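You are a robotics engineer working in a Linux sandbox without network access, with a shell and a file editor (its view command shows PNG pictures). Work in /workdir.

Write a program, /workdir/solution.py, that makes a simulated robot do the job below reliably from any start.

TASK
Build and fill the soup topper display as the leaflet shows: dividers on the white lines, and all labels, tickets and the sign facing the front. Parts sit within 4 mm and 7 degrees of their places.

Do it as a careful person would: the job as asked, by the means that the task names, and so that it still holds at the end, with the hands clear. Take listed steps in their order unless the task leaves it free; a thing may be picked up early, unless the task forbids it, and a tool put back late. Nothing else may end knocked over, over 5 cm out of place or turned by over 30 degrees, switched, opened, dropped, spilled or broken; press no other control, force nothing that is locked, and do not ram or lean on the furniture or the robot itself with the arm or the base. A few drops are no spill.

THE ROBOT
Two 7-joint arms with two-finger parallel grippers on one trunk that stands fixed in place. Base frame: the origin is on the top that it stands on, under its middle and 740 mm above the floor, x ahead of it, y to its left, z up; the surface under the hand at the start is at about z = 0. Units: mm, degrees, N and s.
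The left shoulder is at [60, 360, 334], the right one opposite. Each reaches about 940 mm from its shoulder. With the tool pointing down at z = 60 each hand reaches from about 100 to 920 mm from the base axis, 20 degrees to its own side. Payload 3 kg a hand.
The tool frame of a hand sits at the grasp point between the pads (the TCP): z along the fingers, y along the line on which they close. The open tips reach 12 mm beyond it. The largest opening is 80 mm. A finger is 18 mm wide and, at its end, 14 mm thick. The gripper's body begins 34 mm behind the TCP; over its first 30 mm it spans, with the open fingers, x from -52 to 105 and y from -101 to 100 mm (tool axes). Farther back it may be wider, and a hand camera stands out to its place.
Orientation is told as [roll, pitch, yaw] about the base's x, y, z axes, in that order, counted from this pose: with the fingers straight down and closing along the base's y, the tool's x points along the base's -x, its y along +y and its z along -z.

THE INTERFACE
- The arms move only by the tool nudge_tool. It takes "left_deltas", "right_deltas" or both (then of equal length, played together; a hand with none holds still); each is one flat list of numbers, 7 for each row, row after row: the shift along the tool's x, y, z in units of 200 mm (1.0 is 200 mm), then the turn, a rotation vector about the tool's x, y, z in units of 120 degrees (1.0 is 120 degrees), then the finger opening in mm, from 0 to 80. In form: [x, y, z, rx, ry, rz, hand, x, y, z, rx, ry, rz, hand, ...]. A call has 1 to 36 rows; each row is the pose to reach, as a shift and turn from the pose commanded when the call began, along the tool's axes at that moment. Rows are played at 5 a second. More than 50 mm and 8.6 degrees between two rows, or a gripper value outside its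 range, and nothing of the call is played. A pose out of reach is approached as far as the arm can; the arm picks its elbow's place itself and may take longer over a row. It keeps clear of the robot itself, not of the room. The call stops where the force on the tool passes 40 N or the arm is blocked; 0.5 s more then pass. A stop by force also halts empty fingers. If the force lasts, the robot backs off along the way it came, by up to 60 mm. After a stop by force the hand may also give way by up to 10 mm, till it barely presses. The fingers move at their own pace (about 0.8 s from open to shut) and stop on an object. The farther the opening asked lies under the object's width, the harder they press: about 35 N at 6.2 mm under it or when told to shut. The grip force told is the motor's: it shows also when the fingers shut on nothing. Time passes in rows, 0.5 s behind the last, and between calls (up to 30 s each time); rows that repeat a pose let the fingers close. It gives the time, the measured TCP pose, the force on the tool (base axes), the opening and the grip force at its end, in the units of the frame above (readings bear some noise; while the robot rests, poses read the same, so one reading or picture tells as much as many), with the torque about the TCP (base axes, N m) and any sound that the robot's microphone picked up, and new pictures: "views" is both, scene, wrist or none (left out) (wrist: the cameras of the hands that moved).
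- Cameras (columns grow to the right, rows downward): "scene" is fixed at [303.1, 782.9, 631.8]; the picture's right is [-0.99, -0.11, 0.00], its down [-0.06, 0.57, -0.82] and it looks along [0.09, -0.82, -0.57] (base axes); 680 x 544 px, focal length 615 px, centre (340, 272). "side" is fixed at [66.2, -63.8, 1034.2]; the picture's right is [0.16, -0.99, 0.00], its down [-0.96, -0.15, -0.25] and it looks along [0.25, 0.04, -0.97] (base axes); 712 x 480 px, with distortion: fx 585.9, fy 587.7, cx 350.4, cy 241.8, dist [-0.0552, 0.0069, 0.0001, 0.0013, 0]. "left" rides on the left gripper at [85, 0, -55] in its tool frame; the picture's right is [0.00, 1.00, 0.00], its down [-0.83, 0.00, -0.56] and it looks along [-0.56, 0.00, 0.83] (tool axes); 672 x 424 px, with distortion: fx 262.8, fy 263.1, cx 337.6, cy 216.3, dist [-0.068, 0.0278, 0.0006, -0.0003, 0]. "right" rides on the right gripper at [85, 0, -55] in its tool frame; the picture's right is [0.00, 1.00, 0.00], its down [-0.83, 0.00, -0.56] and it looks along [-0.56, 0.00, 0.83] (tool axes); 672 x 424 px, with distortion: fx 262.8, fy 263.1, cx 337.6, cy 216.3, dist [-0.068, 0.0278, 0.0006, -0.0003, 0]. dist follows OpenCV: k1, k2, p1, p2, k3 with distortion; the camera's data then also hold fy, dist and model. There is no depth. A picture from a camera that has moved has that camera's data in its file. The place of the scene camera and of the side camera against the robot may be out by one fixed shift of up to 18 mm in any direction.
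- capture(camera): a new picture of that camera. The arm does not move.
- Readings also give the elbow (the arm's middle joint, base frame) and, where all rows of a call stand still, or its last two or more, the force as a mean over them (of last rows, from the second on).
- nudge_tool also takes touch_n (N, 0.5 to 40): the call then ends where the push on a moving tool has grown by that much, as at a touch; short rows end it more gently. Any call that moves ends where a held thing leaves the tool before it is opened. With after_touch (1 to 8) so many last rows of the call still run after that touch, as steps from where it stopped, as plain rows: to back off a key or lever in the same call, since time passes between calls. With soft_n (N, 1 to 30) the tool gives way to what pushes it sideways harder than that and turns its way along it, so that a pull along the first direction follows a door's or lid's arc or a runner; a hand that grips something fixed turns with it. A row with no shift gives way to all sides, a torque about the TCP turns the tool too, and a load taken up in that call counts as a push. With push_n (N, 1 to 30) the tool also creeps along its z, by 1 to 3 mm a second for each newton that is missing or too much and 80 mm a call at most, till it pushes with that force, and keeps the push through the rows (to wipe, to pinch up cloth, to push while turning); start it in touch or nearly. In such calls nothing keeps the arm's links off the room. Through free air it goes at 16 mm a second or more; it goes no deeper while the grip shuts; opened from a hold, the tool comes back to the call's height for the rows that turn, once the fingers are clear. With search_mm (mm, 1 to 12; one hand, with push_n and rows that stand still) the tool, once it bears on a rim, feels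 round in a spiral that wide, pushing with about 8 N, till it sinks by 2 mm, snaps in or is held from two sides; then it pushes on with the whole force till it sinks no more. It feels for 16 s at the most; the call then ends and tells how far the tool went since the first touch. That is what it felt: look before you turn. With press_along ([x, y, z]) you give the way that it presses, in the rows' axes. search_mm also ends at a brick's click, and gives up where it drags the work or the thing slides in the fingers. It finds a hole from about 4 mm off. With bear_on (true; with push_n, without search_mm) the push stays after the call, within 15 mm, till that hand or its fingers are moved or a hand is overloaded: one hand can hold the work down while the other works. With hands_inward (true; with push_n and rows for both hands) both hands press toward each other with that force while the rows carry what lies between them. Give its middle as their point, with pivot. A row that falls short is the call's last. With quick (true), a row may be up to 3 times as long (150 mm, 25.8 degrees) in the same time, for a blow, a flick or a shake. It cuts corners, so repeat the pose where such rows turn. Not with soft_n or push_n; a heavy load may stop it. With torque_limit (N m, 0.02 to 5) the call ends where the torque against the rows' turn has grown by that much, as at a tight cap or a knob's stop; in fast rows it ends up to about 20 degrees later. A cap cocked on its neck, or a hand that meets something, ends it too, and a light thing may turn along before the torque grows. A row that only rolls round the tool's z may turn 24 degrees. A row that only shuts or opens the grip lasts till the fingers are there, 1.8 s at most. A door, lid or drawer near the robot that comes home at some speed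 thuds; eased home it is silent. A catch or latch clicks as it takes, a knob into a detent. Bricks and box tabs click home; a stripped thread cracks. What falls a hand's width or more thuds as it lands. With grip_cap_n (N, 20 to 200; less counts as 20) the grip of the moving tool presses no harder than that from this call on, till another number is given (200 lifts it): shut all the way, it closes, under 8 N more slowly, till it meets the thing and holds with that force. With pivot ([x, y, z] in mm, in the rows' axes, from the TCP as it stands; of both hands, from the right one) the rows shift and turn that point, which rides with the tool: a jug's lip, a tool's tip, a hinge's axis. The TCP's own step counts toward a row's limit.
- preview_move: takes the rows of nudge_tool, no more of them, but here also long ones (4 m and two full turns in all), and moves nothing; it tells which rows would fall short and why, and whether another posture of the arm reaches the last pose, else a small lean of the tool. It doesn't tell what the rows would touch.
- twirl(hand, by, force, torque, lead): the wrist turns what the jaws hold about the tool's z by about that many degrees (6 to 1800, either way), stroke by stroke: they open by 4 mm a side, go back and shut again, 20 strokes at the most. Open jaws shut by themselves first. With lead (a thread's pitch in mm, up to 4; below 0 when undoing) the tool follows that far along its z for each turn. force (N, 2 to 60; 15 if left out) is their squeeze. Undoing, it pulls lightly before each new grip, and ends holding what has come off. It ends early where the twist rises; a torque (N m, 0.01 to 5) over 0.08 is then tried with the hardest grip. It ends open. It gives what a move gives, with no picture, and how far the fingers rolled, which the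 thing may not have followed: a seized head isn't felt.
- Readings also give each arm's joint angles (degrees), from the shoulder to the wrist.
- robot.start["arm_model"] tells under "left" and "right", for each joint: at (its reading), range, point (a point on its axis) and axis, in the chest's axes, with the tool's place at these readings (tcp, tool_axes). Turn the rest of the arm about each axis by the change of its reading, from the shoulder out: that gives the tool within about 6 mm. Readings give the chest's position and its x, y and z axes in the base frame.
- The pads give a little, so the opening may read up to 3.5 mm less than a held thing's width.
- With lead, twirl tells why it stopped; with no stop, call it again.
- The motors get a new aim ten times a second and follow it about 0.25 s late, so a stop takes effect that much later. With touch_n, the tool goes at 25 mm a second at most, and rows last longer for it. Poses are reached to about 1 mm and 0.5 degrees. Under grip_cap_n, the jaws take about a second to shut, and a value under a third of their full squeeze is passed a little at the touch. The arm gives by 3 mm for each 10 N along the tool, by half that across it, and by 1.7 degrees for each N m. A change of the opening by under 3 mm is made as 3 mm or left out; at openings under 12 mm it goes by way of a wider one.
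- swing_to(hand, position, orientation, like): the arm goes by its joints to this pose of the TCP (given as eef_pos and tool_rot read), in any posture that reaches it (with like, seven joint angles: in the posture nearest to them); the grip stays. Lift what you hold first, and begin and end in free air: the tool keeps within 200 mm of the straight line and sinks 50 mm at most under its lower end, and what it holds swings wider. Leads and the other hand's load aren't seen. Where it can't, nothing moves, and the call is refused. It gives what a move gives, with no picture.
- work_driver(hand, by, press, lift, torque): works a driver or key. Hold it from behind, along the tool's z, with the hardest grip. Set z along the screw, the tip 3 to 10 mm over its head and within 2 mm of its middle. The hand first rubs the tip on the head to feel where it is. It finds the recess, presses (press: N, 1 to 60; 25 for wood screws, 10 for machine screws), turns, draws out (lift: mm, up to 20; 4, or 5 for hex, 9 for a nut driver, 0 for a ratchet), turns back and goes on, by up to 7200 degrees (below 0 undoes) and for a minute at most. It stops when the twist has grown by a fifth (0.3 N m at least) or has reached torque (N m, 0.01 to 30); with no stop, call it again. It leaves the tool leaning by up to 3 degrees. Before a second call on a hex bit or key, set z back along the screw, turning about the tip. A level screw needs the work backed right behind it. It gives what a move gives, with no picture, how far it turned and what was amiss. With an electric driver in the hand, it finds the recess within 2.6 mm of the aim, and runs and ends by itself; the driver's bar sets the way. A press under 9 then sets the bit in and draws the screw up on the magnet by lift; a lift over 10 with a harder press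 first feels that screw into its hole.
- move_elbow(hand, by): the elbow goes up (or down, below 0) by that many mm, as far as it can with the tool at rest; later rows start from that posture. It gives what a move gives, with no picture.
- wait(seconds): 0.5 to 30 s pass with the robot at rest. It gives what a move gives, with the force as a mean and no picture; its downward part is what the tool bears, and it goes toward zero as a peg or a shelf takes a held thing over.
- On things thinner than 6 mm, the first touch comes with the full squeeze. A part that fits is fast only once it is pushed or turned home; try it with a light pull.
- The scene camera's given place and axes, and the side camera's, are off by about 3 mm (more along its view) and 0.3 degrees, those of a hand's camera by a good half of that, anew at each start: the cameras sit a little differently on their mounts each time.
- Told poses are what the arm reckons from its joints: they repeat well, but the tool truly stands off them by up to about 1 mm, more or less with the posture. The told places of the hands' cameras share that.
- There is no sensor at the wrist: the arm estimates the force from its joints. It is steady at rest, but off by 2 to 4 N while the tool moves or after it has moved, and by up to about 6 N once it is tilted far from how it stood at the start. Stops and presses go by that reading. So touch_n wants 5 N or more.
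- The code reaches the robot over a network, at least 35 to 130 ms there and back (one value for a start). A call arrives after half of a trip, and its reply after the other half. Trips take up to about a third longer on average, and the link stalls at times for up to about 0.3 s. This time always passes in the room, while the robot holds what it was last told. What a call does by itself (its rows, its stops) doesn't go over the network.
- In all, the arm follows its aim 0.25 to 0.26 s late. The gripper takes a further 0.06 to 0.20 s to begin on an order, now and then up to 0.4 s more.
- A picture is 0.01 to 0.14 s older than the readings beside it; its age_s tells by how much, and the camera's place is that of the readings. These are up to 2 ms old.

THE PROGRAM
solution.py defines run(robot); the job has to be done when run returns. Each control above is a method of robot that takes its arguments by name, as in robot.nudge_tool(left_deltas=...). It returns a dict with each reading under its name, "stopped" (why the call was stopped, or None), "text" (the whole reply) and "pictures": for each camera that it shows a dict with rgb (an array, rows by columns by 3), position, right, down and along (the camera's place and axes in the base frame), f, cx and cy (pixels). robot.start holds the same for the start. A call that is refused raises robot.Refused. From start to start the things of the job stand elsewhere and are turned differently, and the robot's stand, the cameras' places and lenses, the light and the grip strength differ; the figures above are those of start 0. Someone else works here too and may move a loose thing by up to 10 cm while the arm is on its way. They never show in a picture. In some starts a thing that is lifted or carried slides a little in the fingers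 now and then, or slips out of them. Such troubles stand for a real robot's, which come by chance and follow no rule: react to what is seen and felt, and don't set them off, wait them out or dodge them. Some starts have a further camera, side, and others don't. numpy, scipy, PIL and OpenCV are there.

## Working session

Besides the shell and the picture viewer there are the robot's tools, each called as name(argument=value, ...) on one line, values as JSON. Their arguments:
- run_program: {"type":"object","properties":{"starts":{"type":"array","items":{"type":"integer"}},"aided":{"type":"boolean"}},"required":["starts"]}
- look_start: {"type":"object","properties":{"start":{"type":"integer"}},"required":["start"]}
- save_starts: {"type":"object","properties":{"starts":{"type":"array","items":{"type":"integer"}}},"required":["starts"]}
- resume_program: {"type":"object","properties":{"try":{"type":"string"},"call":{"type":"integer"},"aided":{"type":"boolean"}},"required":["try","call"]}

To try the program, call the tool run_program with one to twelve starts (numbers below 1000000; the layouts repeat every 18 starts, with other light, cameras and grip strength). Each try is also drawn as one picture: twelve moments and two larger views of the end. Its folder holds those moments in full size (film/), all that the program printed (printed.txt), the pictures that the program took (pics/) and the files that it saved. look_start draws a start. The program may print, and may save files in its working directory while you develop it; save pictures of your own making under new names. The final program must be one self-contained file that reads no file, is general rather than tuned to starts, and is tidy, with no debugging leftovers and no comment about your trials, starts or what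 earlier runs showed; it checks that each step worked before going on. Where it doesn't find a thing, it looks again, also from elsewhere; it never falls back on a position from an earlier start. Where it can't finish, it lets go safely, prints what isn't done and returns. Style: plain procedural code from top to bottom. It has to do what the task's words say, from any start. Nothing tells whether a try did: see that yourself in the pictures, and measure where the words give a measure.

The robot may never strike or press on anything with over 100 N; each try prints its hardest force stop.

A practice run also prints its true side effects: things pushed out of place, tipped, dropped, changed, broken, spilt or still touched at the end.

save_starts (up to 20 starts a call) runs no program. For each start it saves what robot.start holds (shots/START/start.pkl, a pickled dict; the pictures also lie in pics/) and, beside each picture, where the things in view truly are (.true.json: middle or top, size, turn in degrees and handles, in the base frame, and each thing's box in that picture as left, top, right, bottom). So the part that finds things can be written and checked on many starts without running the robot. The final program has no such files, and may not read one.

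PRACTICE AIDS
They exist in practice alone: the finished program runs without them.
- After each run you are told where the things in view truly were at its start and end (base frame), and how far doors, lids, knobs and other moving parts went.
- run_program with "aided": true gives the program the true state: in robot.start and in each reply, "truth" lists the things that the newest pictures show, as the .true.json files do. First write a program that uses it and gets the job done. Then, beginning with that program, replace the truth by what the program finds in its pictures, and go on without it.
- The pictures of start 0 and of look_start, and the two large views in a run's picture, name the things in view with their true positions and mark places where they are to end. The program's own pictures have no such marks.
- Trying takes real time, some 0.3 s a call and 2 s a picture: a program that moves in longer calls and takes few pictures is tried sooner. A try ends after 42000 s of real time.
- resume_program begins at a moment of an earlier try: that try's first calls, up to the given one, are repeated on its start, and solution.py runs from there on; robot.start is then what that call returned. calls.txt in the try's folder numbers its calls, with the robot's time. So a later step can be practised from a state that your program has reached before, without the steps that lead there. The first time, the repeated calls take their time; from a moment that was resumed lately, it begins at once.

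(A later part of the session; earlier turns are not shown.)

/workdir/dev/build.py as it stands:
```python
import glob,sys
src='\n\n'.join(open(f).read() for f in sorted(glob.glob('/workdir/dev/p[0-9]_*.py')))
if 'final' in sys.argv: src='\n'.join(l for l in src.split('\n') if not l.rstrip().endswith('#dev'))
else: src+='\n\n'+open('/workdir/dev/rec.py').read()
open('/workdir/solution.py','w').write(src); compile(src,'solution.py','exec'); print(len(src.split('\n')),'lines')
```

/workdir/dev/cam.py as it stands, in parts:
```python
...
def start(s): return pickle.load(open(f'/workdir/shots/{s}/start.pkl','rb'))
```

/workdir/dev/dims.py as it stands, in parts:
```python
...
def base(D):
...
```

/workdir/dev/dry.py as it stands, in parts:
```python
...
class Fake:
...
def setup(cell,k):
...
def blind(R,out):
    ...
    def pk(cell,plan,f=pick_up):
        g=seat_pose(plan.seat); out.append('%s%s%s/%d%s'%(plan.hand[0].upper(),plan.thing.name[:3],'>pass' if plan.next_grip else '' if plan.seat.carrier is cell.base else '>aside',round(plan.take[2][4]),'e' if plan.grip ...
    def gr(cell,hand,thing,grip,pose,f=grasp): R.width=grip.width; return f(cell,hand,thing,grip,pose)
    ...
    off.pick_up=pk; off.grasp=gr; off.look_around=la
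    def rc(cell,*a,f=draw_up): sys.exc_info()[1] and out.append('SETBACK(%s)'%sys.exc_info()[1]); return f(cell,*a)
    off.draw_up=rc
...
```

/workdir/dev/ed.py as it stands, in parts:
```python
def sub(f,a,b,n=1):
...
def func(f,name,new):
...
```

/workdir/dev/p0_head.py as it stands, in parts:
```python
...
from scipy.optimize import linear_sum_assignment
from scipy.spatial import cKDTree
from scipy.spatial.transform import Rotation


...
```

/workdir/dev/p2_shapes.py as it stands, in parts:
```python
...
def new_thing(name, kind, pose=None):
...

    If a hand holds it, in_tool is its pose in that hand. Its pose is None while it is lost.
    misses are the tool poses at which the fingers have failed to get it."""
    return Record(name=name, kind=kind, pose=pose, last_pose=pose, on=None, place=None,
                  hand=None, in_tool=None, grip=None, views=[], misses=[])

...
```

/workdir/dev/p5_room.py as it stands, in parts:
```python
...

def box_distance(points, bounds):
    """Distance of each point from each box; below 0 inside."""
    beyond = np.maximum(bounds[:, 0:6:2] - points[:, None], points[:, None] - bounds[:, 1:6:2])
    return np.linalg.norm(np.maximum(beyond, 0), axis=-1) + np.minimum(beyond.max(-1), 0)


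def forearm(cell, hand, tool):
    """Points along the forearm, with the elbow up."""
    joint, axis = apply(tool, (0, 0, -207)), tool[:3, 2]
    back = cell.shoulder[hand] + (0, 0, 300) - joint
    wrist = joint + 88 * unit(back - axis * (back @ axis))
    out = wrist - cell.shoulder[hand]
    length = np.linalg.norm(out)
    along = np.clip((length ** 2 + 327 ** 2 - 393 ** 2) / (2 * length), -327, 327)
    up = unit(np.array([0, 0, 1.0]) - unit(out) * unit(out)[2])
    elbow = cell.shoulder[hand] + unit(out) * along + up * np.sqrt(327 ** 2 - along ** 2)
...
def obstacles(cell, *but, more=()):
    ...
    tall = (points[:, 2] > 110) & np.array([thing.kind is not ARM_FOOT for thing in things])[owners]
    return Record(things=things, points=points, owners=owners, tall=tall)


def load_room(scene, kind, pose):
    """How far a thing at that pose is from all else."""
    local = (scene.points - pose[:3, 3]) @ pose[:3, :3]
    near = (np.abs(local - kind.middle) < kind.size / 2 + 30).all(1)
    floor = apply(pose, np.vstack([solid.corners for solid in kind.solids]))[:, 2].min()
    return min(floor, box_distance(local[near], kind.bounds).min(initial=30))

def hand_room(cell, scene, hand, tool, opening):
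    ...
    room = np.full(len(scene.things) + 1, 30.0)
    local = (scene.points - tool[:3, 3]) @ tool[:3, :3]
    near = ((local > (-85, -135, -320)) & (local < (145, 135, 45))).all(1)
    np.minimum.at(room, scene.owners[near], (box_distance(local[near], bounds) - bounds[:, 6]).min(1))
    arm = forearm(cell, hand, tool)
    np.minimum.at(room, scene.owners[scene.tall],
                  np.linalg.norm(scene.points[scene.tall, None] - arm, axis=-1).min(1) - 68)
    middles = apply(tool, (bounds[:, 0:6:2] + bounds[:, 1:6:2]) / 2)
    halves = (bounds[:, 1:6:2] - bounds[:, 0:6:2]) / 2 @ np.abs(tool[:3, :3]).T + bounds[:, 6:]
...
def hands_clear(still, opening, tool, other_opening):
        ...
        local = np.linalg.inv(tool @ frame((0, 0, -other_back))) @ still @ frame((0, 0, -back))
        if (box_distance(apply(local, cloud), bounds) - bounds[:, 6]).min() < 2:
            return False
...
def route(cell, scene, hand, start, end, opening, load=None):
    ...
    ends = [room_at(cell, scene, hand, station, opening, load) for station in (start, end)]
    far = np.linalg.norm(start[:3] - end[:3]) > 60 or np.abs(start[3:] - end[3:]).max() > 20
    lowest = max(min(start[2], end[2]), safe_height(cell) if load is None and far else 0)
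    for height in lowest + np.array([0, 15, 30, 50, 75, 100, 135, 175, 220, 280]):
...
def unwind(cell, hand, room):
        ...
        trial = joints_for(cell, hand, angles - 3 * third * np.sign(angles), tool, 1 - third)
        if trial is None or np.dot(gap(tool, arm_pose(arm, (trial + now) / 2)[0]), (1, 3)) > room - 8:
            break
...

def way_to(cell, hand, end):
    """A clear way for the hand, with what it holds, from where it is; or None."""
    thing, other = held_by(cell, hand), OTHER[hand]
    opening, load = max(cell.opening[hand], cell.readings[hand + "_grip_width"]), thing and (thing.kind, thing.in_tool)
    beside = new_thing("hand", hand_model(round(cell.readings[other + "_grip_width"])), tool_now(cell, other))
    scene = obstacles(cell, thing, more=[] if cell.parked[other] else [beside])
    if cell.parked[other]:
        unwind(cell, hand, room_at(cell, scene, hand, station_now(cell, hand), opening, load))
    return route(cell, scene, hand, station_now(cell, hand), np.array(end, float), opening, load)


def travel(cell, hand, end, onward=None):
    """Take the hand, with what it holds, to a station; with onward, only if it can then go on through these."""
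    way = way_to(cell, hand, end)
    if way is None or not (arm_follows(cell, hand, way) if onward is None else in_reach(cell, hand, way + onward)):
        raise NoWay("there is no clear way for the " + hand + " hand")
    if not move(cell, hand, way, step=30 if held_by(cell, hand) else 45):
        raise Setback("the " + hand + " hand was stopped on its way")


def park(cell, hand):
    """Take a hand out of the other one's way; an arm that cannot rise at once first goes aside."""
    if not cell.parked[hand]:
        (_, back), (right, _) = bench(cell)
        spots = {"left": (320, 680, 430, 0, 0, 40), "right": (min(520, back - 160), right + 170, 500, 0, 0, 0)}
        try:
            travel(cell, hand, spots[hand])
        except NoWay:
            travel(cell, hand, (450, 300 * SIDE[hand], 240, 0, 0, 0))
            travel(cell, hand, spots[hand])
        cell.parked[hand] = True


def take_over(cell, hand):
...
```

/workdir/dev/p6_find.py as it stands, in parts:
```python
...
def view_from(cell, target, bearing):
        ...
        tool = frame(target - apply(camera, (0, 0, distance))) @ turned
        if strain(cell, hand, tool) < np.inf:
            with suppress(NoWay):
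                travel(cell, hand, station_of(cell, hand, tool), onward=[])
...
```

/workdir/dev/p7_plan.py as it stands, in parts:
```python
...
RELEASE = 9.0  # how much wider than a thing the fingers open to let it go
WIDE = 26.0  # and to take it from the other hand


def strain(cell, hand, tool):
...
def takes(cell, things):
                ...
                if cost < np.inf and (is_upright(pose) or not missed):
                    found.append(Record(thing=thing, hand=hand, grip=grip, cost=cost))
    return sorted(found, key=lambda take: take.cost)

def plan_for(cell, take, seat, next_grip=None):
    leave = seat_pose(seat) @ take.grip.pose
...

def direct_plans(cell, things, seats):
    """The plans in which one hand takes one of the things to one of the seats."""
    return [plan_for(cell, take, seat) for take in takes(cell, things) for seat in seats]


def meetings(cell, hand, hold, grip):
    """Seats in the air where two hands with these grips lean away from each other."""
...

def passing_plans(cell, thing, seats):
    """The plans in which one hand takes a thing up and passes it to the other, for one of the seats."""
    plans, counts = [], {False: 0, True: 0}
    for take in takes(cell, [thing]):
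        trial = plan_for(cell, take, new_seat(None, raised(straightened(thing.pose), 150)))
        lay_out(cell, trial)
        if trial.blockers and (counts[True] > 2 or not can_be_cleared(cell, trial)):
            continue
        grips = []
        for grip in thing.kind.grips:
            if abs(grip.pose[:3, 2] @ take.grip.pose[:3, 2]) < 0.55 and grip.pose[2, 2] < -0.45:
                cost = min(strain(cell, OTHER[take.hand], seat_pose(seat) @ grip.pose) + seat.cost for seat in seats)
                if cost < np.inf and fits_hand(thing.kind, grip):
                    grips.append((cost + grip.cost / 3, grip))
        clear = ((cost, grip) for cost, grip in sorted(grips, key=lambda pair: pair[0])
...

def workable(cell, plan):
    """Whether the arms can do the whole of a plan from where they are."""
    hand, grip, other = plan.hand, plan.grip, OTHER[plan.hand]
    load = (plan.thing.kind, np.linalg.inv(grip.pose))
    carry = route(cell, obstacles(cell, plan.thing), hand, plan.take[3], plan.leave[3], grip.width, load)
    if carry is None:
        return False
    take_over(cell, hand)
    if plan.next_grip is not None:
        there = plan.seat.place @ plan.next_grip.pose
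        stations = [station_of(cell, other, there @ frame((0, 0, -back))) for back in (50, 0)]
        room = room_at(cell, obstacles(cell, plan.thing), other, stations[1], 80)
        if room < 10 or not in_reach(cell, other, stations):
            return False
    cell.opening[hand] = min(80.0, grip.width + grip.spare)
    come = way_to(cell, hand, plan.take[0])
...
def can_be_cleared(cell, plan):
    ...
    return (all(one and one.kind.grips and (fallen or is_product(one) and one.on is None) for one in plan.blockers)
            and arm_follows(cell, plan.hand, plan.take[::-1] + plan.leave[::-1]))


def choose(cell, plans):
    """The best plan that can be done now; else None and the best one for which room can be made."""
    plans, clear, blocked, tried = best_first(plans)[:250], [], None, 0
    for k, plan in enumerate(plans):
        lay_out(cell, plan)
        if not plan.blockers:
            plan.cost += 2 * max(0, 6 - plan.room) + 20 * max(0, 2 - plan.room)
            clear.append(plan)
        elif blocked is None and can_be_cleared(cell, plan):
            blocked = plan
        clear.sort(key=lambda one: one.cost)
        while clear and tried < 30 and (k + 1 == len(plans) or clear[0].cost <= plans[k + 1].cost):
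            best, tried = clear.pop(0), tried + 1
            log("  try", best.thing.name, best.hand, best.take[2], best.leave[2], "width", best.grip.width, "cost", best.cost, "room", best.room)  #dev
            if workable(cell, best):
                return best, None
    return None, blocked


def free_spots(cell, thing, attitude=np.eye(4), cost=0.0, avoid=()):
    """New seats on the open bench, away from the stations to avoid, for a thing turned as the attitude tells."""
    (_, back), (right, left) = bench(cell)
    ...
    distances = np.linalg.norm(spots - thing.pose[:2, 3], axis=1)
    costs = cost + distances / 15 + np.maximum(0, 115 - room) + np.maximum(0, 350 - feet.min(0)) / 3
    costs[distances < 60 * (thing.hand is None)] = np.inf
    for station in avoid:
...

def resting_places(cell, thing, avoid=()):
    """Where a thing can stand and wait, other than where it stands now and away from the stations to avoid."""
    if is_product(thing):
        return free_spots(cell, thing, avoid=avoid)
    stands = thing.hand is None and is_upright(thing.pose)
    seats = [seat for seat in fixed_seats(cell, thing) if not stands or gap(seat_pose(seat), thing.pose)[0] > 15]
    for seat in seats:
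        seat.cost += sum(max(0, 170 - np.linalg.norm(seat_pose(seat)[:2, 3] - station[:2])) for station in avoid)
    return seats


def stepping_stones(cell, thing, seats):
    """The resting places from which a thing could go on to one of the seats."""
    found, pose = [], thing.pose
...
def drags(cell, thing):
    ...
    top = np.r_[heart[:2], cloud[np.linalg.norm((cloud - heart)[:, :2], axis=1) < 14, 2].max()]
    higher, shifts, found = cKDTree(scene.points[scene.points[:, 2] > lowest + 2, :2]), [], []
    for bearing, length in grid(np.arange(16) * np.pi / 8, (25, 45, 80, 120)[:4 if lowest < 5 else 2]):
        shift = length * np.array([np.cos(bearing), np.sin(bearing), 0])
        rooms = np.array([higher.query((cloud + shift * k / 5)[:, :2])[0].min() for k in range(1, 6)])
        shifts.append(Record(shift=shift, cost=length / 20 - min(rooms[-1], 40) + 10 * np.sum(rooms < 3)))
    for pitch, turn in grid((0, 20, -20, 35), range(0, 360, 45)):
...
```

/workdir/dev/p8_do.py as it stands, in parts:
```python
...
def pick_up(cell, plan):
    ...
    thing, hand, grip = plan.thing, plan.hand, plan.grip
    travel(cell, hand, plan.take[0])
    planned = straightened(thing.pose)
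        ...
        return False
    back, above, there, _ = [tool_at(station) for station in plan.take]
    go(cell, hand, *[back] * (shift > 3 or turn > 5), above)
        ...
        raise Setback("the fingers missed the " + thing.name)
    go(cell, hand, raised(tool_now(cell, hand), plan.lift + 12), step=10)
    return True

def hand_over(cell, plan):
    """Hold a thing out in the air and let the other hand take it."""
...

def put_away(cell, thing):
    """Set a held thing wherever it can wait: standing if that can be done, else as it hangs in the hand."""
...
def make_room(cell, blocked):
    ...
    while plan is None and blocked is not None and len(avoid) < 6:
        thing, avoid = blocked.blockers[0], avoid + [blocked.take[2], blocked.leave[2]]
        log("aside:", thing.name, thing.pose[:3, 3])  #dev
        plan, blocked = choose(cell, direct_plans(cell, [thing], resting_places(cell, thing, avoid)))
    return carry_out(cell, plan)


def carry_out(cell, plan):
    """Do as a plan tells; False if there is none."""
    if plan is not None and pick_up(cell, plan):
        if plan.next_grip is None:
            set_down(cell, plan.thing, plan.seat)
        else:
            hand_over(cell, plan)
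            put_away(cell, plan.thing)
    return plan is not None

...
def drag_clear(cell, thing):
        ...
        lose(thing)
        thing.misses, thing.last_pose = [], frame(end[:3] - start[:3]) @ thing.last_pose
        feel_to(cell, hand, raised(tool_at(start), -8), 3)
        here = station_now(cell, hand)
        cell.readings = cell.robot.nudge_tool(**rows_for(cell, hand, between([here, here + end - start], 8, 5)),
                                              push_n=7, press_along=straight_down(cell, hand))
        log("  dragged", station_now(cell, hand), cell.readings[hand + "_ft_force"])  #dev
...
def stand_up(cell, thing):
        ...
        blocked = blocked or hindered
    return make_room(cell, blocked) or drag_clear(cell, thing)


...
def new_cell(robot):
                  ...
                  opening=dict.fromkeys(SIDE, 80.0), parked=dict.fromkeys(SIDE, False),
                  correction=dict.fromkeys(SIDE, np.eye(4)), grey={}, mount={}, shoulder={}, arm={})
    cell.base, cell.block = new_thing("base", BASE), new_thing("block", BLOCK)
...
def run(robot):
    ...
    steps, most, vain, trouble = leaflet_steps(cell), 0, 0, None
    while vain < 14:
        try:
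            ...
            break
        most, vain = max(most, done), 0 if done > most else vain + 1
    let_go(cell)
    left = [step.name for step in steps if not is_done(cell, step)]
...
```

```bash
cd /workdir && mkdir -p dev/old/v017 && cp dev/p[0-9]_*.py dev/old/v017/ && cat dev/ed.py && cat > dev/e1.py <<'EOF'
from ed import *
# ---- ways: no colliding ends, no repeat of a stopped way
sub('p5','''    far = np.linalg.norm(start[:3] - end[:3]) > 60 or np.abs(start[3:] - end[3:]).max() > 20
''','''    if ends[1] < -3:
        return None
    far = np.linalg.norm(start[:3] - end[:3]) > 60 or np.abs(start[3:] - end[3:]).max() > 20
''')
func('p5','way_to','''def way_to(cell, hand, end):
    """A clear way for the hand, with what it holds, from where it is; or None."""
    thing, other = held_by(cell, hand), OTHER[hand]
    if any(np.linalg.norm(end - vain) < 8 for vain in cell.stopped[hand]):
        return None
    opening, load = max(cell.opening[hand], cell.readings[hand + "_grip_width"]), thing and (thing.kind, thing.in_tool)
    beside = new_thing("hand", hand_model(round(cell.readings[other + "_grip_width"])), tool_now(cell, other))
    scene = obstacles(cell, thing, more=[] if cell.parked[other] else [beside])
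    if cell.parked[other]:
        unwind(cell, hand, room_at(cell, scene, hand, station_now(cell, hand), opening, load))
    return route(cell, scene, hand, station_now(cell, hand), end, opening, load)
''')
func('p5','travel','''def travel(cell, hand, end, onward=None):
    """Take the hand, with what it holds, to a station; with onward, only if it can then go on through these."""
    way = way_to(cell, hand, np.array(end, float))
    if way is None or not (arm_follows(cell, hand, way) if onward is None else in_reach(cell, hand, way + onward)):
        raise NoWay("there is no clear way for the " + hand + " hand")
    if not move(cell, hand, way, step=30 if held_by(cell, hand) else 45):
        cell.stopped[hand].append(way[-1])
        raise Setback("the " + hand + " hand was stopped on its way")
''')
func('p5','park','''def park(cell, hand):
    """Take a hand out of the other one's way; an arm that cannot rise at once first goes aside."""
    if not cell.parked[hand]:
        (_, back), (right, _) = bench(cell)
        spots = {"left": (320, 680, 430, 0, 0, 40), "right": (min(520, back - 160), right + 170, 500, 0, 0, 0)}
        try:
            travel(cell, hand, spots[hand])
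        except NoWay:
            cell.stopped[hand] = [end for end in cell.stopped[hand] if end[2] < 400]
            travel(cell, hand, (450, 300 * SIDE[hand], 240, 0, 0, 0))
            travel(cell, hand, spots[hand])
        cell.parked[hand] = True
''')
sub('p6','''        if strain(cell, hand, tool) < np.inf:
            with suppress(NoWay):''','''        if strain(cell, hand, tool) < np.inf and hand_room(cell, obstacles(cell), hand, tool, 80).min() > 10:
            with suppress(NoWay):''')
sub('p8','''                  correction=dict''','''                  stopped={hand: [] for hand in SIDE}, correction=dict''')
# ---- plans
func('p7','plan_for','''def plan_for(cell, take, seat, cost=0.0):
    leave = seat_pose(seat) @ take.grip.pose
    cost += take.cost + seat.cost + strain(cell, take.hand, leave) + 5 * (leave[0, 0] + 1)
    return Record(thing=take.thing, hand=take.hand, grip=take.grip, choice=take, seat=seat, cost=cost)
''')
sub('p7','Record(thing=thing, hand=hand, grip=grip, cost=cost))','Record(thing=thing, hand=hand, grip=grip, cost=cost, reached=None))')
func('p7','direct_plans','''def direct_plans(cell, things, seats):
    """The plans in which one hand takes one of the things to one of the seats."""
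    return [plan for take in takes(cell, things) for plan in best_first(plan_for(cell, take, seat) for seat in seats)[:8]]
''')
func('p7','meetings','''def meetings(cell, thing, giver, hold, seats):
    """Poses in the air, and grips, for the other hand to take over a thing that is held so, to go to one of the seats.

    The two hands lean away from each other."""
    taker, grips, found = OTHER[giver], [], []
    for grip in thing.kind.grips:
        if abs(grip.pose[:3, 2] @ hold.pose[:3, 2]) < 0.55 and grip.pose[2, 2] < -0.45:
            costs = [strain(cell, taker, seat_pose(seat) @ grip.pose) + seat.cost for seat in seats]
            grips.append(Record(grip=grip, cost=min(costs, default=np.inf) + grip.cost / 3))
    clear = (one for one in best_first(grips) if fits_hand(thing.kind, one.grip) and
             hands_clear(hold.pose, hold.width + RELEASE, one.grip.pose, min(80, one.grip.width + WIDE)))
    for one in islice(clear, 3):
        first, second = hold.pose[:3, 2], one.grip.pose[:3, 2]
        vee = from_axes((hold.pose + one.grip.pose)[:3, 3] / 2, SIDE[giver] * unit(second - first), -unit(first + second))
        for x, z, tilt, turn in grid((400, 480), (220, 300), (0, -12, 12), (0, -30, 30, -60, 60)):
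            pose = frame((x, 0, z), (tilt, 0, turn)) @ np.linalg.inv(vee)
            cost = strain(cell, giver, pose @ hold.pose) + strain(cell, taker, pose @ one.grip.pose)
            found.append(Record(pose=pose, grip=one.grip, cost=one.cost + cost + abs(turn) / 6))
    return best_first(found)
''')
func('p7','passing_plans','''def passing_plans(cell, thing, seats):
    """The plans in which one hand lifts a thing so that the other can take it over, for one of the seats."""
    plans = {False: [], True: []}
    for take in takes(cell, [thing]):
        plan = plan_for(cell, take, new_seat(IN_THE_AIR, raised(straightened(thing.pose), 150)))
        lay_out(cell, plan)
        if not plan.blockers or len(plans[True]) < 3 and can_be_cleared(cell, plan):
            for meeting in meetings(cell, thing, take.hand, take.grip, seats)[:1]:
                plan.cost += meeting.cost
                plans[bool(plan.blockers)].append(plan)
        if len(plans[False]) > 20:
            break
    return plans[False] + plans[True]
''')
sub('p7','''WIDE = 26.0  # and to take it from the other hand
''','''WIDE = 26.0  # and to take it from the other hand
IN_THE_AIR = Record(pose=np.eye(4))  # carries the seats to which things are only lifted
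''')
func('p7','workable','''def workable(cell, plan):
    """Whether the arm can do the whole of a plan from where it is."""
    hand, grip, choice = plan.hand, plan.grip, plan.choice
    load = (plan.thing.kind, np.linalg.inv(grip.pose))
    carry = route(cell, obstacles(cell, plan.thing), hand, plan.take[3], plan.leave[3], grip.width, load)
    if carry is None:
        return False
    take_over(cell, hand)
    cell.opening[hand] = min(80.0, grip.width + grip.spare)
    come = way_to(cell, hand, plan.take[0])
    if come is not None and in_reach(cell, hand, come + plan.take[1:] + carry + plan.leave[2::-1]):
        return True
    choice.reached = choice.reached or come is not None and in_reach(cell, hand, come + plan.take[1:])
    return False
''')
func('p7','choose','''def choose(cell, plans):
    """The best plan that can be done now; else None and the best one for which room can be made."""
    plans, clear, blocked, tried = best_first(plans)[:400], [], None, 0
    for k, plan in enumerate(plans):
        if plan.choice.reached is not False:
            lay_out(cell, plan)
            if not plan.blockers:
                plan.cost += 2 * max(0, 6 - plan.room) + 20 * max(0, 2 - plan.room)
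                clear.append(plan)
            elif blocked is None and can_be_cleared(cell, plan):
                blocked = plan
        clear.sort(key=lambda one: one.cost)
        while clear and tried < 40 and (k + 1 == len(plans) or clear[0].cost <= plans[k + 1].cost):
            best = clear.pop(0)
            if best.choice.reached is not False:
                tried += 1
                log("  try", best.thing.name, best.hand, best.take[2], best.leave[2], "width", best.grip.width, "cost", best.cost, "room", best.room)  #dev
                if workable(cell, best):
                    return best, None
    return None, blocked
''')
sub('p7','''    costs[distances < 60''','''    costs += np.maximum(0, right + 280 - spots[:, 1]) / 4
    costs[distances < 60''')
func('p7','resting_places','''def resting_places(cell, thing, avoid=()):
    """Where a thing can stand and wait, other than where it stands now and away from the stations to avoid.

    Only dividers, which come first, may wait on the base."""
    if is_product(thing):
        return free_spots(cell, thing, avoid=avoid)
    stands = thing.hand is None and is_upright(thing.pose)
    seats = [seat for seat in fixed_seats(cell, thing) if (seat.carrier is cell.block or thing.kind is DIVIDER)
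             and not (stands and gap(seat_pose(seat), thing.pose)[0] < 15)]
    for seat in seats:
        seat.cost += sum(max(0, 170 - np.linalg.norm(seat_pose(seat)[:2, 3] - station[:2])) for station in avoid)
    return seats
''')
sub('p7','''    higher, shifts, found = cKDTree(scene.points[scene.points[:, 2] > lowest + 2, :2]), [], []
''','''    higher, tall = [cKDTree(scene.points[scene.points[:, 2] > height, :2]) for height in (lowest + 2, 38)]
    shifts, found = [], []
''')
sub('p7','''        shifts.append(Record(shift=shift, cost=length / 20 - min(rooms[-1], 40) + 10 * np.sum(rooms < 3)))''',
'''        gain = min(rooms[-1], 30) + min(tall.query((heart + shift)[:2])[0], 130) / 3
        shifts.append(Record(shift=shift, cost=length / 20 - gain + 10 * np.sum(rooms < 3)))''')
# ---- doing
func('p8','hand_over','''def meet(cell, thing, meeting):
    """Hold a thing out at a meeting, and bring the other hand close; gives the tool pose that takes it."""
    giver, taker, grip = thing.hand, OTHER[thing.hand], meeting.grip
    cell.opening[taker] = min(80.0, grip.width + WIDE)
    back, there = [station_of(cell, taker, meeting.pose @ grip.pose @ frame((0, 0, -short))) for short in (50, 0)]
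    scene = obstacles(cell, thing)
    way = route(cell, scene, taker, station_now(cell, taker), back, 80)
    if way is None or room_at(cell, scene, taker, there, 80) < 10 or not arm_follows(cell, taker, way + [there]):
        raise NoWay("the " + taker + " hand cannot get to the other")
    tool = meeting.pose @ np.linalg.inv(thing.in_tool)
    travel(cell, giver, station_of(cell, giver, tool), onward=[station_of(cell, giver, tool @ frame((0, 0, -45)))])
    locate_load(cell, look(cell, giver), thing)
    back, there = [station_of(cell, taker, thing.pose @ grip.pose @ frame((0, 0, -short))) for short in (50, 0)]
    travel(cell, taker, back, onward=[there])
    return tool_at(there)


def hand_over(cell, thing):
    """Let the other hand take a held thing, in a grip that sets it upright; False if the hands cannot meet."""
    giver, taker = thing.hand, OTHER[thing.hand]
    hold = Record(pose=np.linalg.inv(thing.in_tool), width=thing.grip.width)
    for meeting in meetings(cell, thing, giver, hold, resting_places(cell, thing))[:60]:
        with suppress(NoWay):
            there = meet(cell, thing, meeting)
            log("  PASS", thing.name, giver, station_now(cell, giver), station_of(cell, taker, there))  #dev
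            if feel_to(cell, taker, there, 4) > 3 or not grasp(cell, taker, thing, meeting.grip, thing.pose):
                go(cell, taker, there @ frame((0, 0, -50)))
                raise Setback("the " + taker + " hand could not take the " + thing.name + " over")
            set_fingers(cell, giver, hold.width + RELEASE)
            go(cell, giver, tool_now(cell, giver) @ frame((0, 0, -45)), step=12)
            return True
    return False
''')
func('p8','put_away','''def set_anywhere(cell, thing, seats):
    """Set a held thing on the best of the seats that takes it; False if none does."""
    hand = thing.hand
    take_over(cell, hand)
    for seat in seats:
        seat.cost += strain(cell, hand, seat_pose(seat) @ np.linalg.inv(thing.in_tool))
    for seat in best_first(seats):
        log("  put away", thing.name, seat_pose(seat)[:3, 3], seat.cost)  #dev
        try:
            set_down(cell, thing, seat)
            return True
        except NoWay:
            continue
        except Setback:
            if thing.hand is None or seat.carrier is None or seat.carrier.pose is None:
                raise
    return False


def put_away(cell, thing):
    """Set a held thing wherever it can wait: standing, with one hand or both, else as it hangs in the hand."""
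    if not (set_anywhere(cell, thing, resting_places(cell, thing))
            or hand_over(cell, thing) and set_anywhere(cell, thing, resting_places(cell, thing))
            or set_anywhere(cell, thing, free_spots(cell, thing, DOWN @ thing.in_tool))):
        raise Setback("the " + thing.name + " cannot be set down")
''')
func('p8','carry_out','''def carry_out(cell, plan):
    """Do as a plan tells; False if there is none."""
    if plan is not None and pick_up(cell, plan):
        if plan.seat.carrier is IN_THE_AIR:
            put_away(cell, plan.thing)
        else:
            set_down(cell, plan.thing, plan.seat)
    return plan is not None
''')
sub('p8','between([here, here + end - start], 8, 5)),\n                                              push_n=7,','between([here, here + end - start], 5, 5)),\n                                              push_n=7, touch_n=20,')
sub('p8','''        thing.misses, thing.last_pose = [], frame(end[:3] - start[:3]) @ thing.last_pose
''','''        thing.misses, thing.drags, thing.last_pose = [], thing.drags + 1, frame(end[:3] - start[:3]) @ thing.last_pose
''')
sub('p8','''    return make_room(cell, blocked) or drag_clear(cell, thing)
''','''    drag_first = not is_product(thing) and thing.drags % 4 < 3
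    return drag_first and drag_clear(cell, thing) or make_room(cell, blocked) or drag_clear(cell, thing)
''')
sub('p2','views=[], misses=[])','views=[], misses=[], drags=0)')
sub('p2','misses are the tool poses at which the fingers have failed to get it."""','misses are the tool poses at which the fingers have failed to get it, and drags counts how often it was drawn."""')
sub('p8','while vain < 14:','while vain < 20:')
sub('p8','''        most, vain = max(most, done), 0 if done > most else vain + 1
''','''        vain += 1
        if done > most:
            most, vain, cell.stopped = done, 0, {hand: [] for hand in SIDE}
''')
EOF
cd dev && python3 e1.py && cd .. && python3 dev/build.py
```

```text
def sub(f,a,b,n=1):
    s=open('/workdir/dev/'+f).read(); assert s.count(a)>=1,(f,a); assert n==0 or s.count(a)==n,(f,a,s.count(a)); open('/workdir/dev/'+f,'w').write(s.replace(a,b))
def func(f,name,new):
    import re
    s=open('/workdir/dev/'+f).read(); m=re.search(r'^def '+name+r'\(.*?(?=^\S|\Z)',s[s.index('def '+name+'('):],re.S|re.M); a=s.index('def '+name+'(')
    body=s[a:]; k=re.search(r'\n\n\n(?=\S)',body); end=a+k.start() if k else len(s.rstrip('\n'))
    open('/workdir/dev/'+f,'w').write(s[:a]+new.strip('\n')+s[end:])Traceback (most recent call last):
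  File "/workdir/dev/e1.py", line 3, in <module>
    sub('p5','''    far = np.linalg.norm(start[:3] - end[:3]) > 60 or np.abs(start[3:] - end[3:]).max() > 20
    ~~~^^^^^^^^^^^^^^^^^^^^^^^^^^^^^^^^^^^^^^^^^^^^^^^^^^^^^^^^^^^^^^^^^^^^^^^^^^^^^^^^^^^^^^^^^^^^^^^^^^^^^
    ''','''    if ends[1] < -3:
    ^^^^^^^^^^^^^^^^^^^^^^^^^^^
            return None
            ^^^^^^^^^^^
        far = np.linalg.norm(start[:3] - end[:3]) > 60 or np.abs(start[3:] - end[3:]).max() > 20
        ^^^^^^^^^^^^^^^^^^^^^^^^^^^^^^^^^^^^^^^^^^^^^^^^^^^^^^^^^^^^^^^^^^^^^^^^^^^^^^^^^^^^^^^^
    ''')
    ^^^^
  File "/workdir/dev/ed.py", line 2, in sub
    s=open('/workdir/dev/'+f).read(); assert s.count(a)>=1,(f,a); assert n==0 or s.count(a)==n,(f,a,s.count(a)); open('/workdir/dev/'+f,'w').write(s.replace(a,b))
      ~~~~^^^^^^^^^^^^^^^^^^^
FileNotFoundError: [Errno 2] No such file or directory: '/workdir/dev/p5'
```

```bash
cd /workdir && cat > dev/ed.py <<'EOF'
import glob,re
def _p(f):
    g=glob.glob('/workdir/dev/'+f+'_*.py'); return g[0] if g else '/workdir/dev/'+f
def sub(f,a,b,n=1):
    f=_p(f); s=open(f).read(); assert s.count(a)>=1,(f,a); assert n==0 or s.count(a)==n,(f,a,s.count(a)); open(f,'w').write(s.replace(a,b))
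def func(f,name,new):
    f=_p(f); s=open(f).read(); a=s.index('def '+name+'(')
    body=s[a:]; k=re.search(r'\n\n\n(?=\S)',body); end=a+k.start() if k else len(s.rstrip('\n'))
    open(f,'w').write(s[:a]+new.strip('\n')+s[end:])
EOF
cd dev && python3 e1.py && cd .. && python3 dev/build.py
cat > dev/mc.py <<'EOF'
# Monte-Carlo dry rescue: mc.py KIND SEED0 SEED1 [v]   (layout = seed % 18)
from dry import *
def refind(cell):
    for t in cell.things:
        if t.pose is None:
            put(cell,t,t.last_pose)
            for c in (cell.base,cell.block):
                pl=np.linalg.inv(c.pose)@t.pose
                if is_upright(t.pose) and pl[2,3]>5 and (np.abs(pl[:2,3])<c.kind.size[:2]/2).all(): t.on,t.place=c,pl
def trial(word,seed):
    k=seed%18; g=np.random.default_rng(seed); R=Fake(k); cell=new_cell(R); setup(cell,k); out=[]; blind(R,out); off.find_lost=refind; off.inspect=lambda c:None
    steps=leaflet_steps(cell); n=g.choice([i for i,s in enumerate(steps) if word in s.name])
    for s in steps[:n]:
        t=next(t for t in cell.things if t.name==s.name and t.on is not cell.base); t.on,t.place=cell.base,s.seats[0].place; put(cell,t,seat_pose(s.seats[0]))
    t=next(t for t in cell.things if t.name==steps[n].name and t.on is not cell.base); a,b=t.pose[:2,3],seat_pose(steps[n].seats[0])[:2,3]
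    sc=obstacles(cell,t); t.on=t.place=None
    for _ in range(3000):
        ang={'divider':[(90,0,0)],'ticket':[(0,90,0),(0,-90,0)],'sign':[(0,90,0),(0,-90,0)],'bottle':[(0,90,0),(90,0,0),(-90,0,0),(0,-90,0)]}.get(word,[(0,90,0),(0,-90,0),(90,0,0),(-90,0,0)])
        P=frame((*(a+(b-a)*g.random()+g.normal(size=2)*45),0),(0,0,g.uniform(0,360)))@frame(angles=ang[g.integers(len(ang))])@frame(-t.kind.middle)
        P=raised(P,-apply(P,t.kind.cloud)[:,2].min()); c=apply(P,t.kind.middle)
        inside=any((np.abs((np.linalg.inv(x.pose)@np.r_[c,1])[:2])<x.kind.size[:2]/2).all() for x in (cell.base,cell.block,cell.leaflet))
        if not inside and load_room(sc,t.kind,raised(P,1))>0.5: break
    put(cell,t,P); t0=time.time()
    def dg(cell,th,f=drag_clear): r=f(cell,th); out.append('drag' if r else 'nodrag'); return r
    def ho(cell,th,f=hand_over): r=f(cell,th); out.append('pass' if r else 'NOPASS'); return r
    off.drag_clear=dg; off.hand_over=ho
    for h in SIDE: move(cell,h,[np.array([450,340*SIDE[h],420,0,0,0.])])
    ok=False
    for it in range(12):
        try: off.work(cell,steps)
        except Setback as e: out.append('SETBACK(%s)'%str(e)[-28:]); draw_up(cell)
        if is_done(cell,steps[n]) and all(is_done(cell,s) for s in steps[:n]): ok=True; break
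    print(word,seed,'OK' if ok else 'FAIL',np.int32(c[:2]-cell.bench_middle).tolist(),' '.join(out)[:330],'%ds'%(time.time()-t0),flush=True)
off.VERB='v' in sys.argv
for s in range(int(sys.argv[2]),int(sys.argv[3])): trial(sys.argv[1],s)
EOF
sed -i "s/'>pass' if plan.next_grip else/'>lift' if plan.seat.carrier is IN_THE_AIR else/" dev/dry.py
cd dev; export OMP_NUM_THREADS=1; (timeout 500 python3 mc.py divider 0 9 > /tmp/a.txt 2>&1 & timeout 500 python3 mc.py divider 9 18 > /tmp/b.txt 2>&1; wait); cat /tmp/a.txt /tmp/b.txt | cut -c1-300
```

```text
2175 lines
divider 0 FAIL [0, -116] drag drag Rdiv>lift/0 pass SETBACK(e divider cannot be set down) NOPASS SETBACK(e divider cannot be set down) NOPASS SETBACK(e divider cannot be set down) NOPASS SETBACK(e divider cannot be set down) NOPASS SETBACK(e divider cannot be set down) NOPASS SETBACK(e divider canno
divider 9 OK [-17, 147] drag Ldiv>lift/0 pass Rdiv/0 42s
divider 10 FAIL [-46, 133] Rdiv>lift/0 pass SETBACK(e divider cannot be set down) NOPASS SETBACK(e divider cannot be set down) NOPASS SETBACK(e divider cannot be set down) NOPASS SETBACK(e divider cannot be set down) NOPASS SETBACK(e divider cannot be set down) NOPASS SETBACK(e divider cannot be set
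divider 11 OK [29, 128] Rdiv>lift/0 pass Rdiv/0 14s
```

```bash
cd /workdir/dev; export OMP_NUM_THREADS=1; timeout 100 python3 mc.py divider 10 11 v 2>&1 | sed 's/\.0\b//g; s/, /,/g' | cut -c1-170 | head -50
```

```text
STAND UP divider
  try divider right [321.1,91.6,13.5,0,0,83.9] [321.1,91.6,163.5,0,0,83.9] width 38 cost 199.2 room 0.5
  gripped 38 0 [0,0,0]
   arm cannot follow left [371.7,359.3,337.7] [36,-73,-32,172,-55,61,-33] 558.5
   preview: 9 fall short [(4,[25,-66,-11,174,-20,32,-76])]
   preview: 9 fall short [(4,[22,-43,-15,174,-27,10,-74])]
  PASS divider right [481.1,-13.4,295.2,-18,-28.1,124.5] [478.9,13.4,304.8,57,-0,-180]
  gripped 4 0 [0,0,0]
  put away divider [312.6,188.6,10] 42
  put away divider [301.7,229.2,10] 42
  put away divider [290.8,269.8,10] 42
  put away divider [279.9,310.4,10] 42
  put away divider [368,-114,12] 42
  put away divider [368,-114,12] 47.9
  put away divider [546.5,338,45] 24.1
   unwound [107,-18,-73,138,66,31,-204] [74,-6,-43,137,77,43,-208] [75,-6,-44,137,78,43,-209] room 30
   arm cannot follow left [498.9,135.1,235.9] [85,-1,-43,150,72,-9,-145] 339.5
  put away divider [621.5,363,45] 27.1
   unwound [75,-6,-44,137,78,43,-209] [32,-4,-2,137,80,47,-209] [32,-4,-2,137,80,47,-209] room 30
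   arm cannot follow left [478.9,13.4,304.8] [55,-4,-24,138,75,41,-209] 332.3
  put away divider [521.5,413,45] 28.8
   arm cannot follow left [478.9,13.4,304.8] [55,-4,-24,138,75,41,-209] 332.3
  put away divider [541.6,326.4,45] 29.7
   arm cannot follow left [478.9,13.4,304.8] [55,-4,-24,138,75,41,-209] 332.3
  put away divider [541.6,349.6,45] 29.7
   arm cannot follow left [478.9,13.4,304.8] [55,-4,-24,138,75,41,-209] 332.3
  put away divider [616.6,351.4,45] 32.7
   arm cannot follow left [478.9,13.4,304.8] [55,-4,-24,138,75,41,-209] 332.3
  put away divider [616.6,374.6,45] 32.7
   arm cannot follow left [478.9,13.4,304.8] [55,-4,-24,138,75,41,-209] 332.3
  put away divider [516.6,401.4,45] 34.5
   arm cannot follow left [478.9,13.4,304.8] [55,-4,-24,138,75,41,-209] 332.3
  put away divider [516.6,424.6,45] 34.5
   arm cannot follow left [478.9,13.4,304.8] [55,-4,-24,138,75,41,-209] 332.3
  put away divider [530,321.5,45] 35.4
   arm cannot follow left [478.9,13.4,304.8] [55,-4,-24,138,75,41,-209] 332.3
  put away divider [530,354.5,45] 35.4
   arm cannot follow left [478.9,13.4,304.8] [55,-4,-24,138,75,41,-209] 332.3
  put away divider [605,346.5,45] 38.3
   arm cannot follow left [478.9,13.4,304.8] [55,-4,-24,138,75,41,-209] 332.3
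  put away divider [605,379.5,45] 38.3
   arm cannot follow left [478.9,13.4,304.8] [55,-4,-24,138,75,41,-209] 332.3
  put away divider [505,396.5,45] 40.1
   arm cannot follow left [478.9,13.4,304.8] [55,-4,-24,138,75,41,-209] 332.3
  put away divider [505,429.5,45] 40.1
   arm cannot follow left [478.9,13.4,304.8] [55,-4,-24,138,75,41,-209] 332.3
  put away divider [518.4,326.4,45] 41
   arm cannot follow left [478.9,13.4,304.8] [55,-4,-24,138,75,41,-209] 332.3
  put away divider [593.4,351.4,45] 43.9
   arm cannot follow left [478.9,13.4,304.8] [55,-4,-24,138,75,41,-209] 332.3
```

```bash
cd /workdir/dev && cat > e1.py <<'EOF'
from ed import *
func('p7','meetings','''def has_room(cell, scene, hand, kind, grip, pose):
    """Whether a hand with that grip has room to set a thing down at a pose, and to let it go."""
    height = free_height(scene, kind, pose)
    stations = height and way_in(cell, hand, pose @ grip.pose, height)
    return bool(height) and room_along(cell, scene, hand, stations, grip.width + RELEASE).min() > -1


def meetings(cell, thing, giver, hold, seats):
    """Poses in the air, and grips, for the other hand to take over a thing that is held so, to go to one of the seats.

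    The two hands lean away from each other."""
    taker, scene, grips, found = OTHER[giver], obstacles(cell, thing), [], []
    for grip in thing.kind.grips:
        if abs(grip.pose[:3, 2] @ hold.pose[:3, 2]) < 0.55 and grip.pose[2, 2] < -0.45:
            ends = best_first(Record(pose=seat_pose(seat), cost=seat.cost + strain(cell, taker, seat_pose(seat) @ grip.pose))
                              for seat in seats)
            grips += [Record(grip=grip, ends=ends, cost=end.cost + grip.cost / 3) for end in ends[:1]]
    clear = (one for one in best_first(grips) if fits_hand(thing.kind, one.grip)
             and hands_clear(hold.pose, hold.width + RELEASE, one.grip.pose, min(80, one.grip.width + WIDE))
             and any(has_room(cell, scene, taker, thing.kind, one.grip, end.pose) for end in one.ends[:8]))
    for one in islice(clear, 3):
        first, second = hold.pose[:3, 2], one.grip.pose[:3, 2]
        vee = from_axes((hold.pose + one.grip.pose)[:3, 3] / 2, SIDE[giver] * unit(second - first), -unit(first + second))
        for x, z, tilt, turn in grid((400, 480), (220, 300), (0, -12, 12), (0, -30, 30, -60, 60)):
            pose = frame((x, 0, z), (tilt, 0, turn)) @ np.linalg.inv(vee)
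            cost = strain(cell, giver, pose @ hold.pose) + strain(cell, taker, pose @ one.grip.pose)
            found.append(Record(pose=pose, grip=one.grip, cost=one.cost + cost + abs(turn) / 6))
    return best_first(found)
''')
func('p1','straightened','''def straightened(pose, least=NEARLY_ONE):
    """The pose without a slight lean: an axis that is nearly vertical becomes vertical."""
    axis = np.argmax(np.abs(pose[2, :3]))
    new = pose.copy()
    if abs(pose[2, axis]) > least:
        turn = Rotation.align_vectors([(0, 0, np.sign(pose[2, axis]))], [pose[:3, axis]])[0]
        new[:3, :3] = turn.as_matrix() @ pose[:3, :3]
    return new
''')
func('p8','put_away','''def put_away(cell, thing):
    """Set a held thing wherever it can wait: in a proper place, with one hand or both, else on the open bench."""
    if not (set_anywhere(cell, thing, resting_places(cell, thing))
            or hand_over(cell, thing) and set_anywhere(cell, thing, resting_places(cell, thing))
            or set_anywhere(cell, thing, free_spots(cell, thing))
            or set_anywhere(cell, thing, free_spots(cell, thing, straightened(DOWN @ thing.in_tool, 0)))):
        raise Setback("the " + thing.name + " cannot be set down")
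''')
sub('p7','attitude=np.eye(4), cost=0.0, avoid=()','attitude=np.eye(4), avoid=()')
sub('p7','costs = cost + distances','costs = distances')
sub('p5','''        if trial is None or np.dot(''','''        if trial is None or np.abs(trial - arm.limits).min() < 2 or np.dot(''')
EOF
python3 e1.py; export OMP_NUM_THREADS=1; (timeout 560 python3 mc.py divider 0 9 > /tmp/a.txt 2>&1 & timeout 560 python3 mc.py divider 9 18 > /tmp/b.txt 2>&1; wait); cat /tmp/a.txt /tmp/b.txt | cut -c1-200
```

```text
divider 0 OK [0, -116] drag drag Rdiv>lift/0 pass Ldiv/0 97s
divider 9 OK [-17, 147] drag Ldiv>lift/0 pass Rdiv/0 47s
divider 10 OK [-46, 133] Rdiv>lift/20 pass 24s
divider 11 OK [29, 128] Rdiv>lift/0 pass Rdiv/0 21s
```

```bash
cd /workdir/dev; export OMP_NUM_THREADS=1; (timeout -s INT 90 python3 -m cProfile -o /tmp/p1 mc.py divider 1 2 v > /tmp/a.txt 2>&1 & timeout -s INT 90 python3 -m cProfile -o /tmp/p2 mc.py divider 12 13 v > /tmp/b.txt 2>&1; wait); for f in a b; do sed 's/\.0\b//g; s/, /,/g' /tmp/$f.txt | cut -c1-150 | head -14; done; python3 -c "
import pstats
for p in ('/tmp/p1','/tmp/p2'): pstats.Stats(p).sort_stats('cumtime').print_stats('workdir',16)" | grep "p[0-9]_" | awk '{print $1,$4,$6}' | sed 's#/workdir/dev/##'
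```

```text
Traceback (most recent call last):
Traceback (most recent call last):
3 88.979 p8_do.py:272(work)
5 88.978 p8_do.py:281(<genexpr>)
3 88.978 p8_do.py:217(stand_up)
1315 84.568 p7_plan.py:137(lay_out)
2517 71.245 p7_plan.py:55(room_along)
25419 68.987 p5_room.py:56(hand_room)
7 53.670 p7_plan.py:180(choose)
41254 38.836 p5_room.py:20(box_distance)
3 31.513 p8_do.py:223(<lambda>)
3 31.513 p7_plan.py:117(passing_plans)
2630 10.130 p7_plan.py:44(free_height)
5260 10.111 p7_plan.py:46(<genexpr>)
14520 9.463 p5_room.py:48(load_room)
52907 3.410 p1_geom.py:6(frame)
25418 3.139 p5_room.py:26(forearm)
28737 2.990 p3_move.py:20(station_of)
2 88.901 p8_do.py:272(work)
3 88.900 p8_do.py:281(<genexpr>)
2 88.900 p8_do.py:217(stand_up)
1126 85.453 p7_plan.py:137(lay_out)
2139 69.492 p7_plan.py:55(room_along)
23653 67.190 p5_room.py:56(hand_room)
6 50.571 p7_plan.py:180(choose)
43957 39.458 p5_room.py:20(box_distance)
2 35.482 p8_do.py:223(<lambda>)
2 35.482 p7_plan.py:117(passing_plans)
2252 13.214 p7_plan.py:44(free_height)
4504 13.198 p7_plan.py:46(<genexpr>)
19178 12.377 p5_room.py:48(load_room)
53882 3.227 p1_geom.py:6(frame)
23652 2.910 p5_room.py:26(forearm)
26444 2.693 p3_move.py:20(station_of)
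```

```bash
cd /workdir/dev && cat > e1.py <<'EOF'
from ed import *
func('p5','box_distance','''def box_distance(points, bounds):
    """Distance of each box from each point; below 0 inside."""
    bounds = np.float32(bounds)
    x, y, z = [np.maximum(bounds[:, 2 * k, None] - along, along - bounds[:, 2 * k + 1, None])
               for k, along in enumerate(np.float32(points.T))]
    outside = np.sqrt(np.maximum(x, 0) ** 2 + np.maximum(y, 0) ** 2 + np.maximum(z, 0) ** 2)
    return outside + np.minimum(np.maximum(np.maximum(x, y), z), 0)


def points_within(scene, pose, low, high):
    """The scene's points that lie in a box, in the frame of the pose, and the things that they belong to."""
    x, y, z = local = pose[:3, :3].T @ scene.points.T - (pose[:3, 3] @ pose[:3, :3])[:, None]
    near = (x > low[0]) & (x < high[0]) & (y > low[1]) & (y < high[1]) & (z > low[2]) & (z < high[2])
    return local[:, near].T, scene.owners[near]
''')
func('p5','load_room','''def load_room(scene, kind, pose):
    """How far a thing at that pose is from all else."""
    points = points_within(scene, pose, *span(kind.middle, kind.size + 60))[0]
    floor = apply(pose, np.vstack([solid.corners for solid in kind.solids]))[:, 2].min()
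    return min(floor, box_distance(points, kind.bounds).min(initial=30))
''')
sub('p5','''    local = (scene.points - tool[:3, 3]) @ tool[:3, :3]
    near = ((local > (-85, -135, -320)) & (local < (145, 135, 45))).all(1)
    np.minimum.at(room, scene.owners[near], (box_distance(local[near], bounds) - bounds[:, 6]).min(1))
    arm = forearm(cell, hand, tool)
    np.minimum.at(room, scene.owners[scene.tall],
                  np.linalg.norm(scene.points[scene.tall, None] - arm, axis=-1).min(1) - 68)
''','''    points, owners = points_within(scene, tool, (-85, -135, -320), (145, 135, 45))
    np.minimum.at(room, owners, (box_distance(points, bounds) - bounds[:, 6:]).min(0))
    np.minimum.at(room, scene.tall_owners, cdist(forearm(cell, hand, tool), scene.tall).min(0) - 68)
''')
sub('p5','return Record(things=things, points=points, owners=owners, tall=tall)','return Record(things=things, points=np.asfortranarray(points), owners=owners, tall=points[tall], tall_owners=owners[tall])')
sub('p5','(box_distance(apply(local, cloud), bounds) - bounds[:, 6]).min()','(box_distance(apply(local, cloud), bounds) - bounds[:, 6:]).min()')
sub('p0','from scipy.spatial import cKDTree\n','from scipy.spatial import cKDTree\nfrom scipy.spatial.distance import cdist\n')
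func('p7','lay_out','''def lay_out_take(cell, scene, take):
    """Work out the way to a thing and up with it, and the room that this leaves."""
    kind, grip, pose = take.thing.kind, take.grip, straightened(take.thing.pose)
    take.lift, take.rooms = free_height(scene, kind, pose), np.r_[np.zeros(len(scene.things)), -9]
    if take.lift and fits_hand(kind, grip):
        take.stations = way_in(cell, take.hand, pose @ grip.pose, take.lift)
        take.rooms = room_along(cell, scene, take.hand, take.stations, grip.width + grip.spare)


def lay_out(cell, plan):
    """Work out a plan's ways in and out, and what stands in them; the bench and its walls count as None."""
    take, goal, scene = plan.take, seat_pose(plan.seat), obstacles(cell, plan.thing)
    if take.rooms is None:
        lay_out_take(cell, scene, take)
    drop = take.rooms[-1] > -1.5 and free_height(scene, plan.thing.kind, goal)
    plan.blockers, plan.room = [None], -9
    if drop:
        plan.leave = way_in(cell, plan.hand, goal @ plan.grip.pose, drop)
        rooms = np.minimum(take.rooms, room_along(cell, scene, plan.hand, plan.leave, plan.grip.width + RELEASE))
        plan.blockers, plan.room = [[*scene.things, None][k] for k in np.flatnonzero(rooms < 0)], rooms.min()
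''')
sub('p7','choice=take','take=take')
sub('p7','cost=cost, reached=None))','cost=cost, rooms=None, reached=None))')
func('p7','workable','''def workable(cell, plan):
    """Whether the arm can do the whole of a plan from where it is."""
    hand, grip, take = plan.hand, plan.grip, plan.take
    load = (plan.thing.kind, np.linalg.inv(grip.pose))
    carry = route(cell, obstacles(cell, plan.thing), hand, take.stations[3], plan.leave[3], grip.width, load)
    if carry is None:
        return False
    take_over(cell, hand)
    cell.opening[hand] = min(80.0, grip.width + grip.spare)
    come = way_to(cell, hand, take.stations[0])
    if come is not None and in_reach(cell, hand, come + take.stations[1:] + carry + plan.leave[2::-1]):
        return True
    take.reached = take.reached or come is not None and in_reach(cell, hand, come + take.stations[1:])
    return False
''')
sub('p7','plan.take[::-1] + plan.leave[::-1]','plan.take.stations[::-1] + plan.leave[::-1]')
func('p7','choose','''def choose(cell, plans):
    """The best plan that can be done now; else None and the best one for which room can be made."""
    plans, clear, blocked, tried = best_first(plans)[:600], [], None, 0
    for k, plan in enumerate(plans):
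        hindered = plan.take.rooms is not None and plan.take.rooms.min() < 0
        if plan.take.reached is not False and not (hindered and blocked):
            lay_out(cell, plan)
            if not plan.blockers:
                plan.cost += 2 * max(0, 6 - plan.room) + 20 * max(0, 2 - plan.room)
                clear.append(plan)
            elif blocked is None and can_be_cleared(cell, plan):
                blocked = plan
        clear.sort(key=lambda one: one.cost)
        while clear and tried < 40 and (k + 1 == len(plans) or clear[0].cost <= plans[k + 1].cost):
            best = clear.pop(0)
            if best.take.reached is not False:
                tried += 1
                log("  try", best.thing.name, best.hand, best.take.stations[2], best.leave[2], "width", best.grip.width, "cost", best.cost, "room", best.room)  #dev
                if workable(cell, best):
                    return best, None
    return None, blocked
''')
sub('p8','travel(cell, hand, plan.take[0])','travel(cell, hand, plan.take.stations[0])')
sub('p8','''    lay_out(cell, plan)
    if not unchanged''','''    plan.take.rooms = None
    lay_out(cell, plan)
    if not unchanged''')
sub('p8','for station in plan.take]','for station in plan.take.stations]')
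sub('p8','plan.lift + 12','plan.take.lift + 12')
sub('p8','blocked.take[2]','blocked.take.stations[2]')
sub('dry.py','plan.take[2][4]','plan.take.stations[2][4]')
EOF
python3 e1.py; grep -n "plan.take\[" p*.py; export OMP_NUM_THREADS=1; (timeout 200 python3 mc.py divider 1 3 > /tmp/a.txt 2>&1 & timeout 200 python3 mc.py divider 12 14 > /tmp/b.txt 2>&1; wait); cat /tmp/a.txt /tmp/b.txt | cut -c1-300
```

```text
divider 1 FAIL [-24, 113] nodrag nodrag SETBACK(n divider cannot be taken up) nodrag nodrag SETBACK(n divider cannot be taken up) nodrag nodrag SETBACK(n divider cannot be taken up) nodrag nodrag SETBACK(n divider cannot be taken up) nodrag nodrag SETBACK(n divider cannot be taken up) nodrag nodrag 
divider 2 OK [28, 132] Rdiv>lift/0 pass SETBACK( clear way for the left hand) Lcro>aside/0 Ldiv/10 9s
divider 12 FAIL [9, 100] nodrag nodrag SETBACK(n divider cannot be taken up) nodrag nodrag SETBACK(n divider cannot be taken up) nodrag nodrag SETBACK(n divider cannot be taken up) nodrag nodrag SETBACK(n divider cannot be taken up) nodrag nodrag SETBACK(n divider cannot be taken up) nodrag nodrag S
divider 13 FAIL [1, 130] drag drag drag drag drag drag drag drag drag drag drag drag 46s
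```

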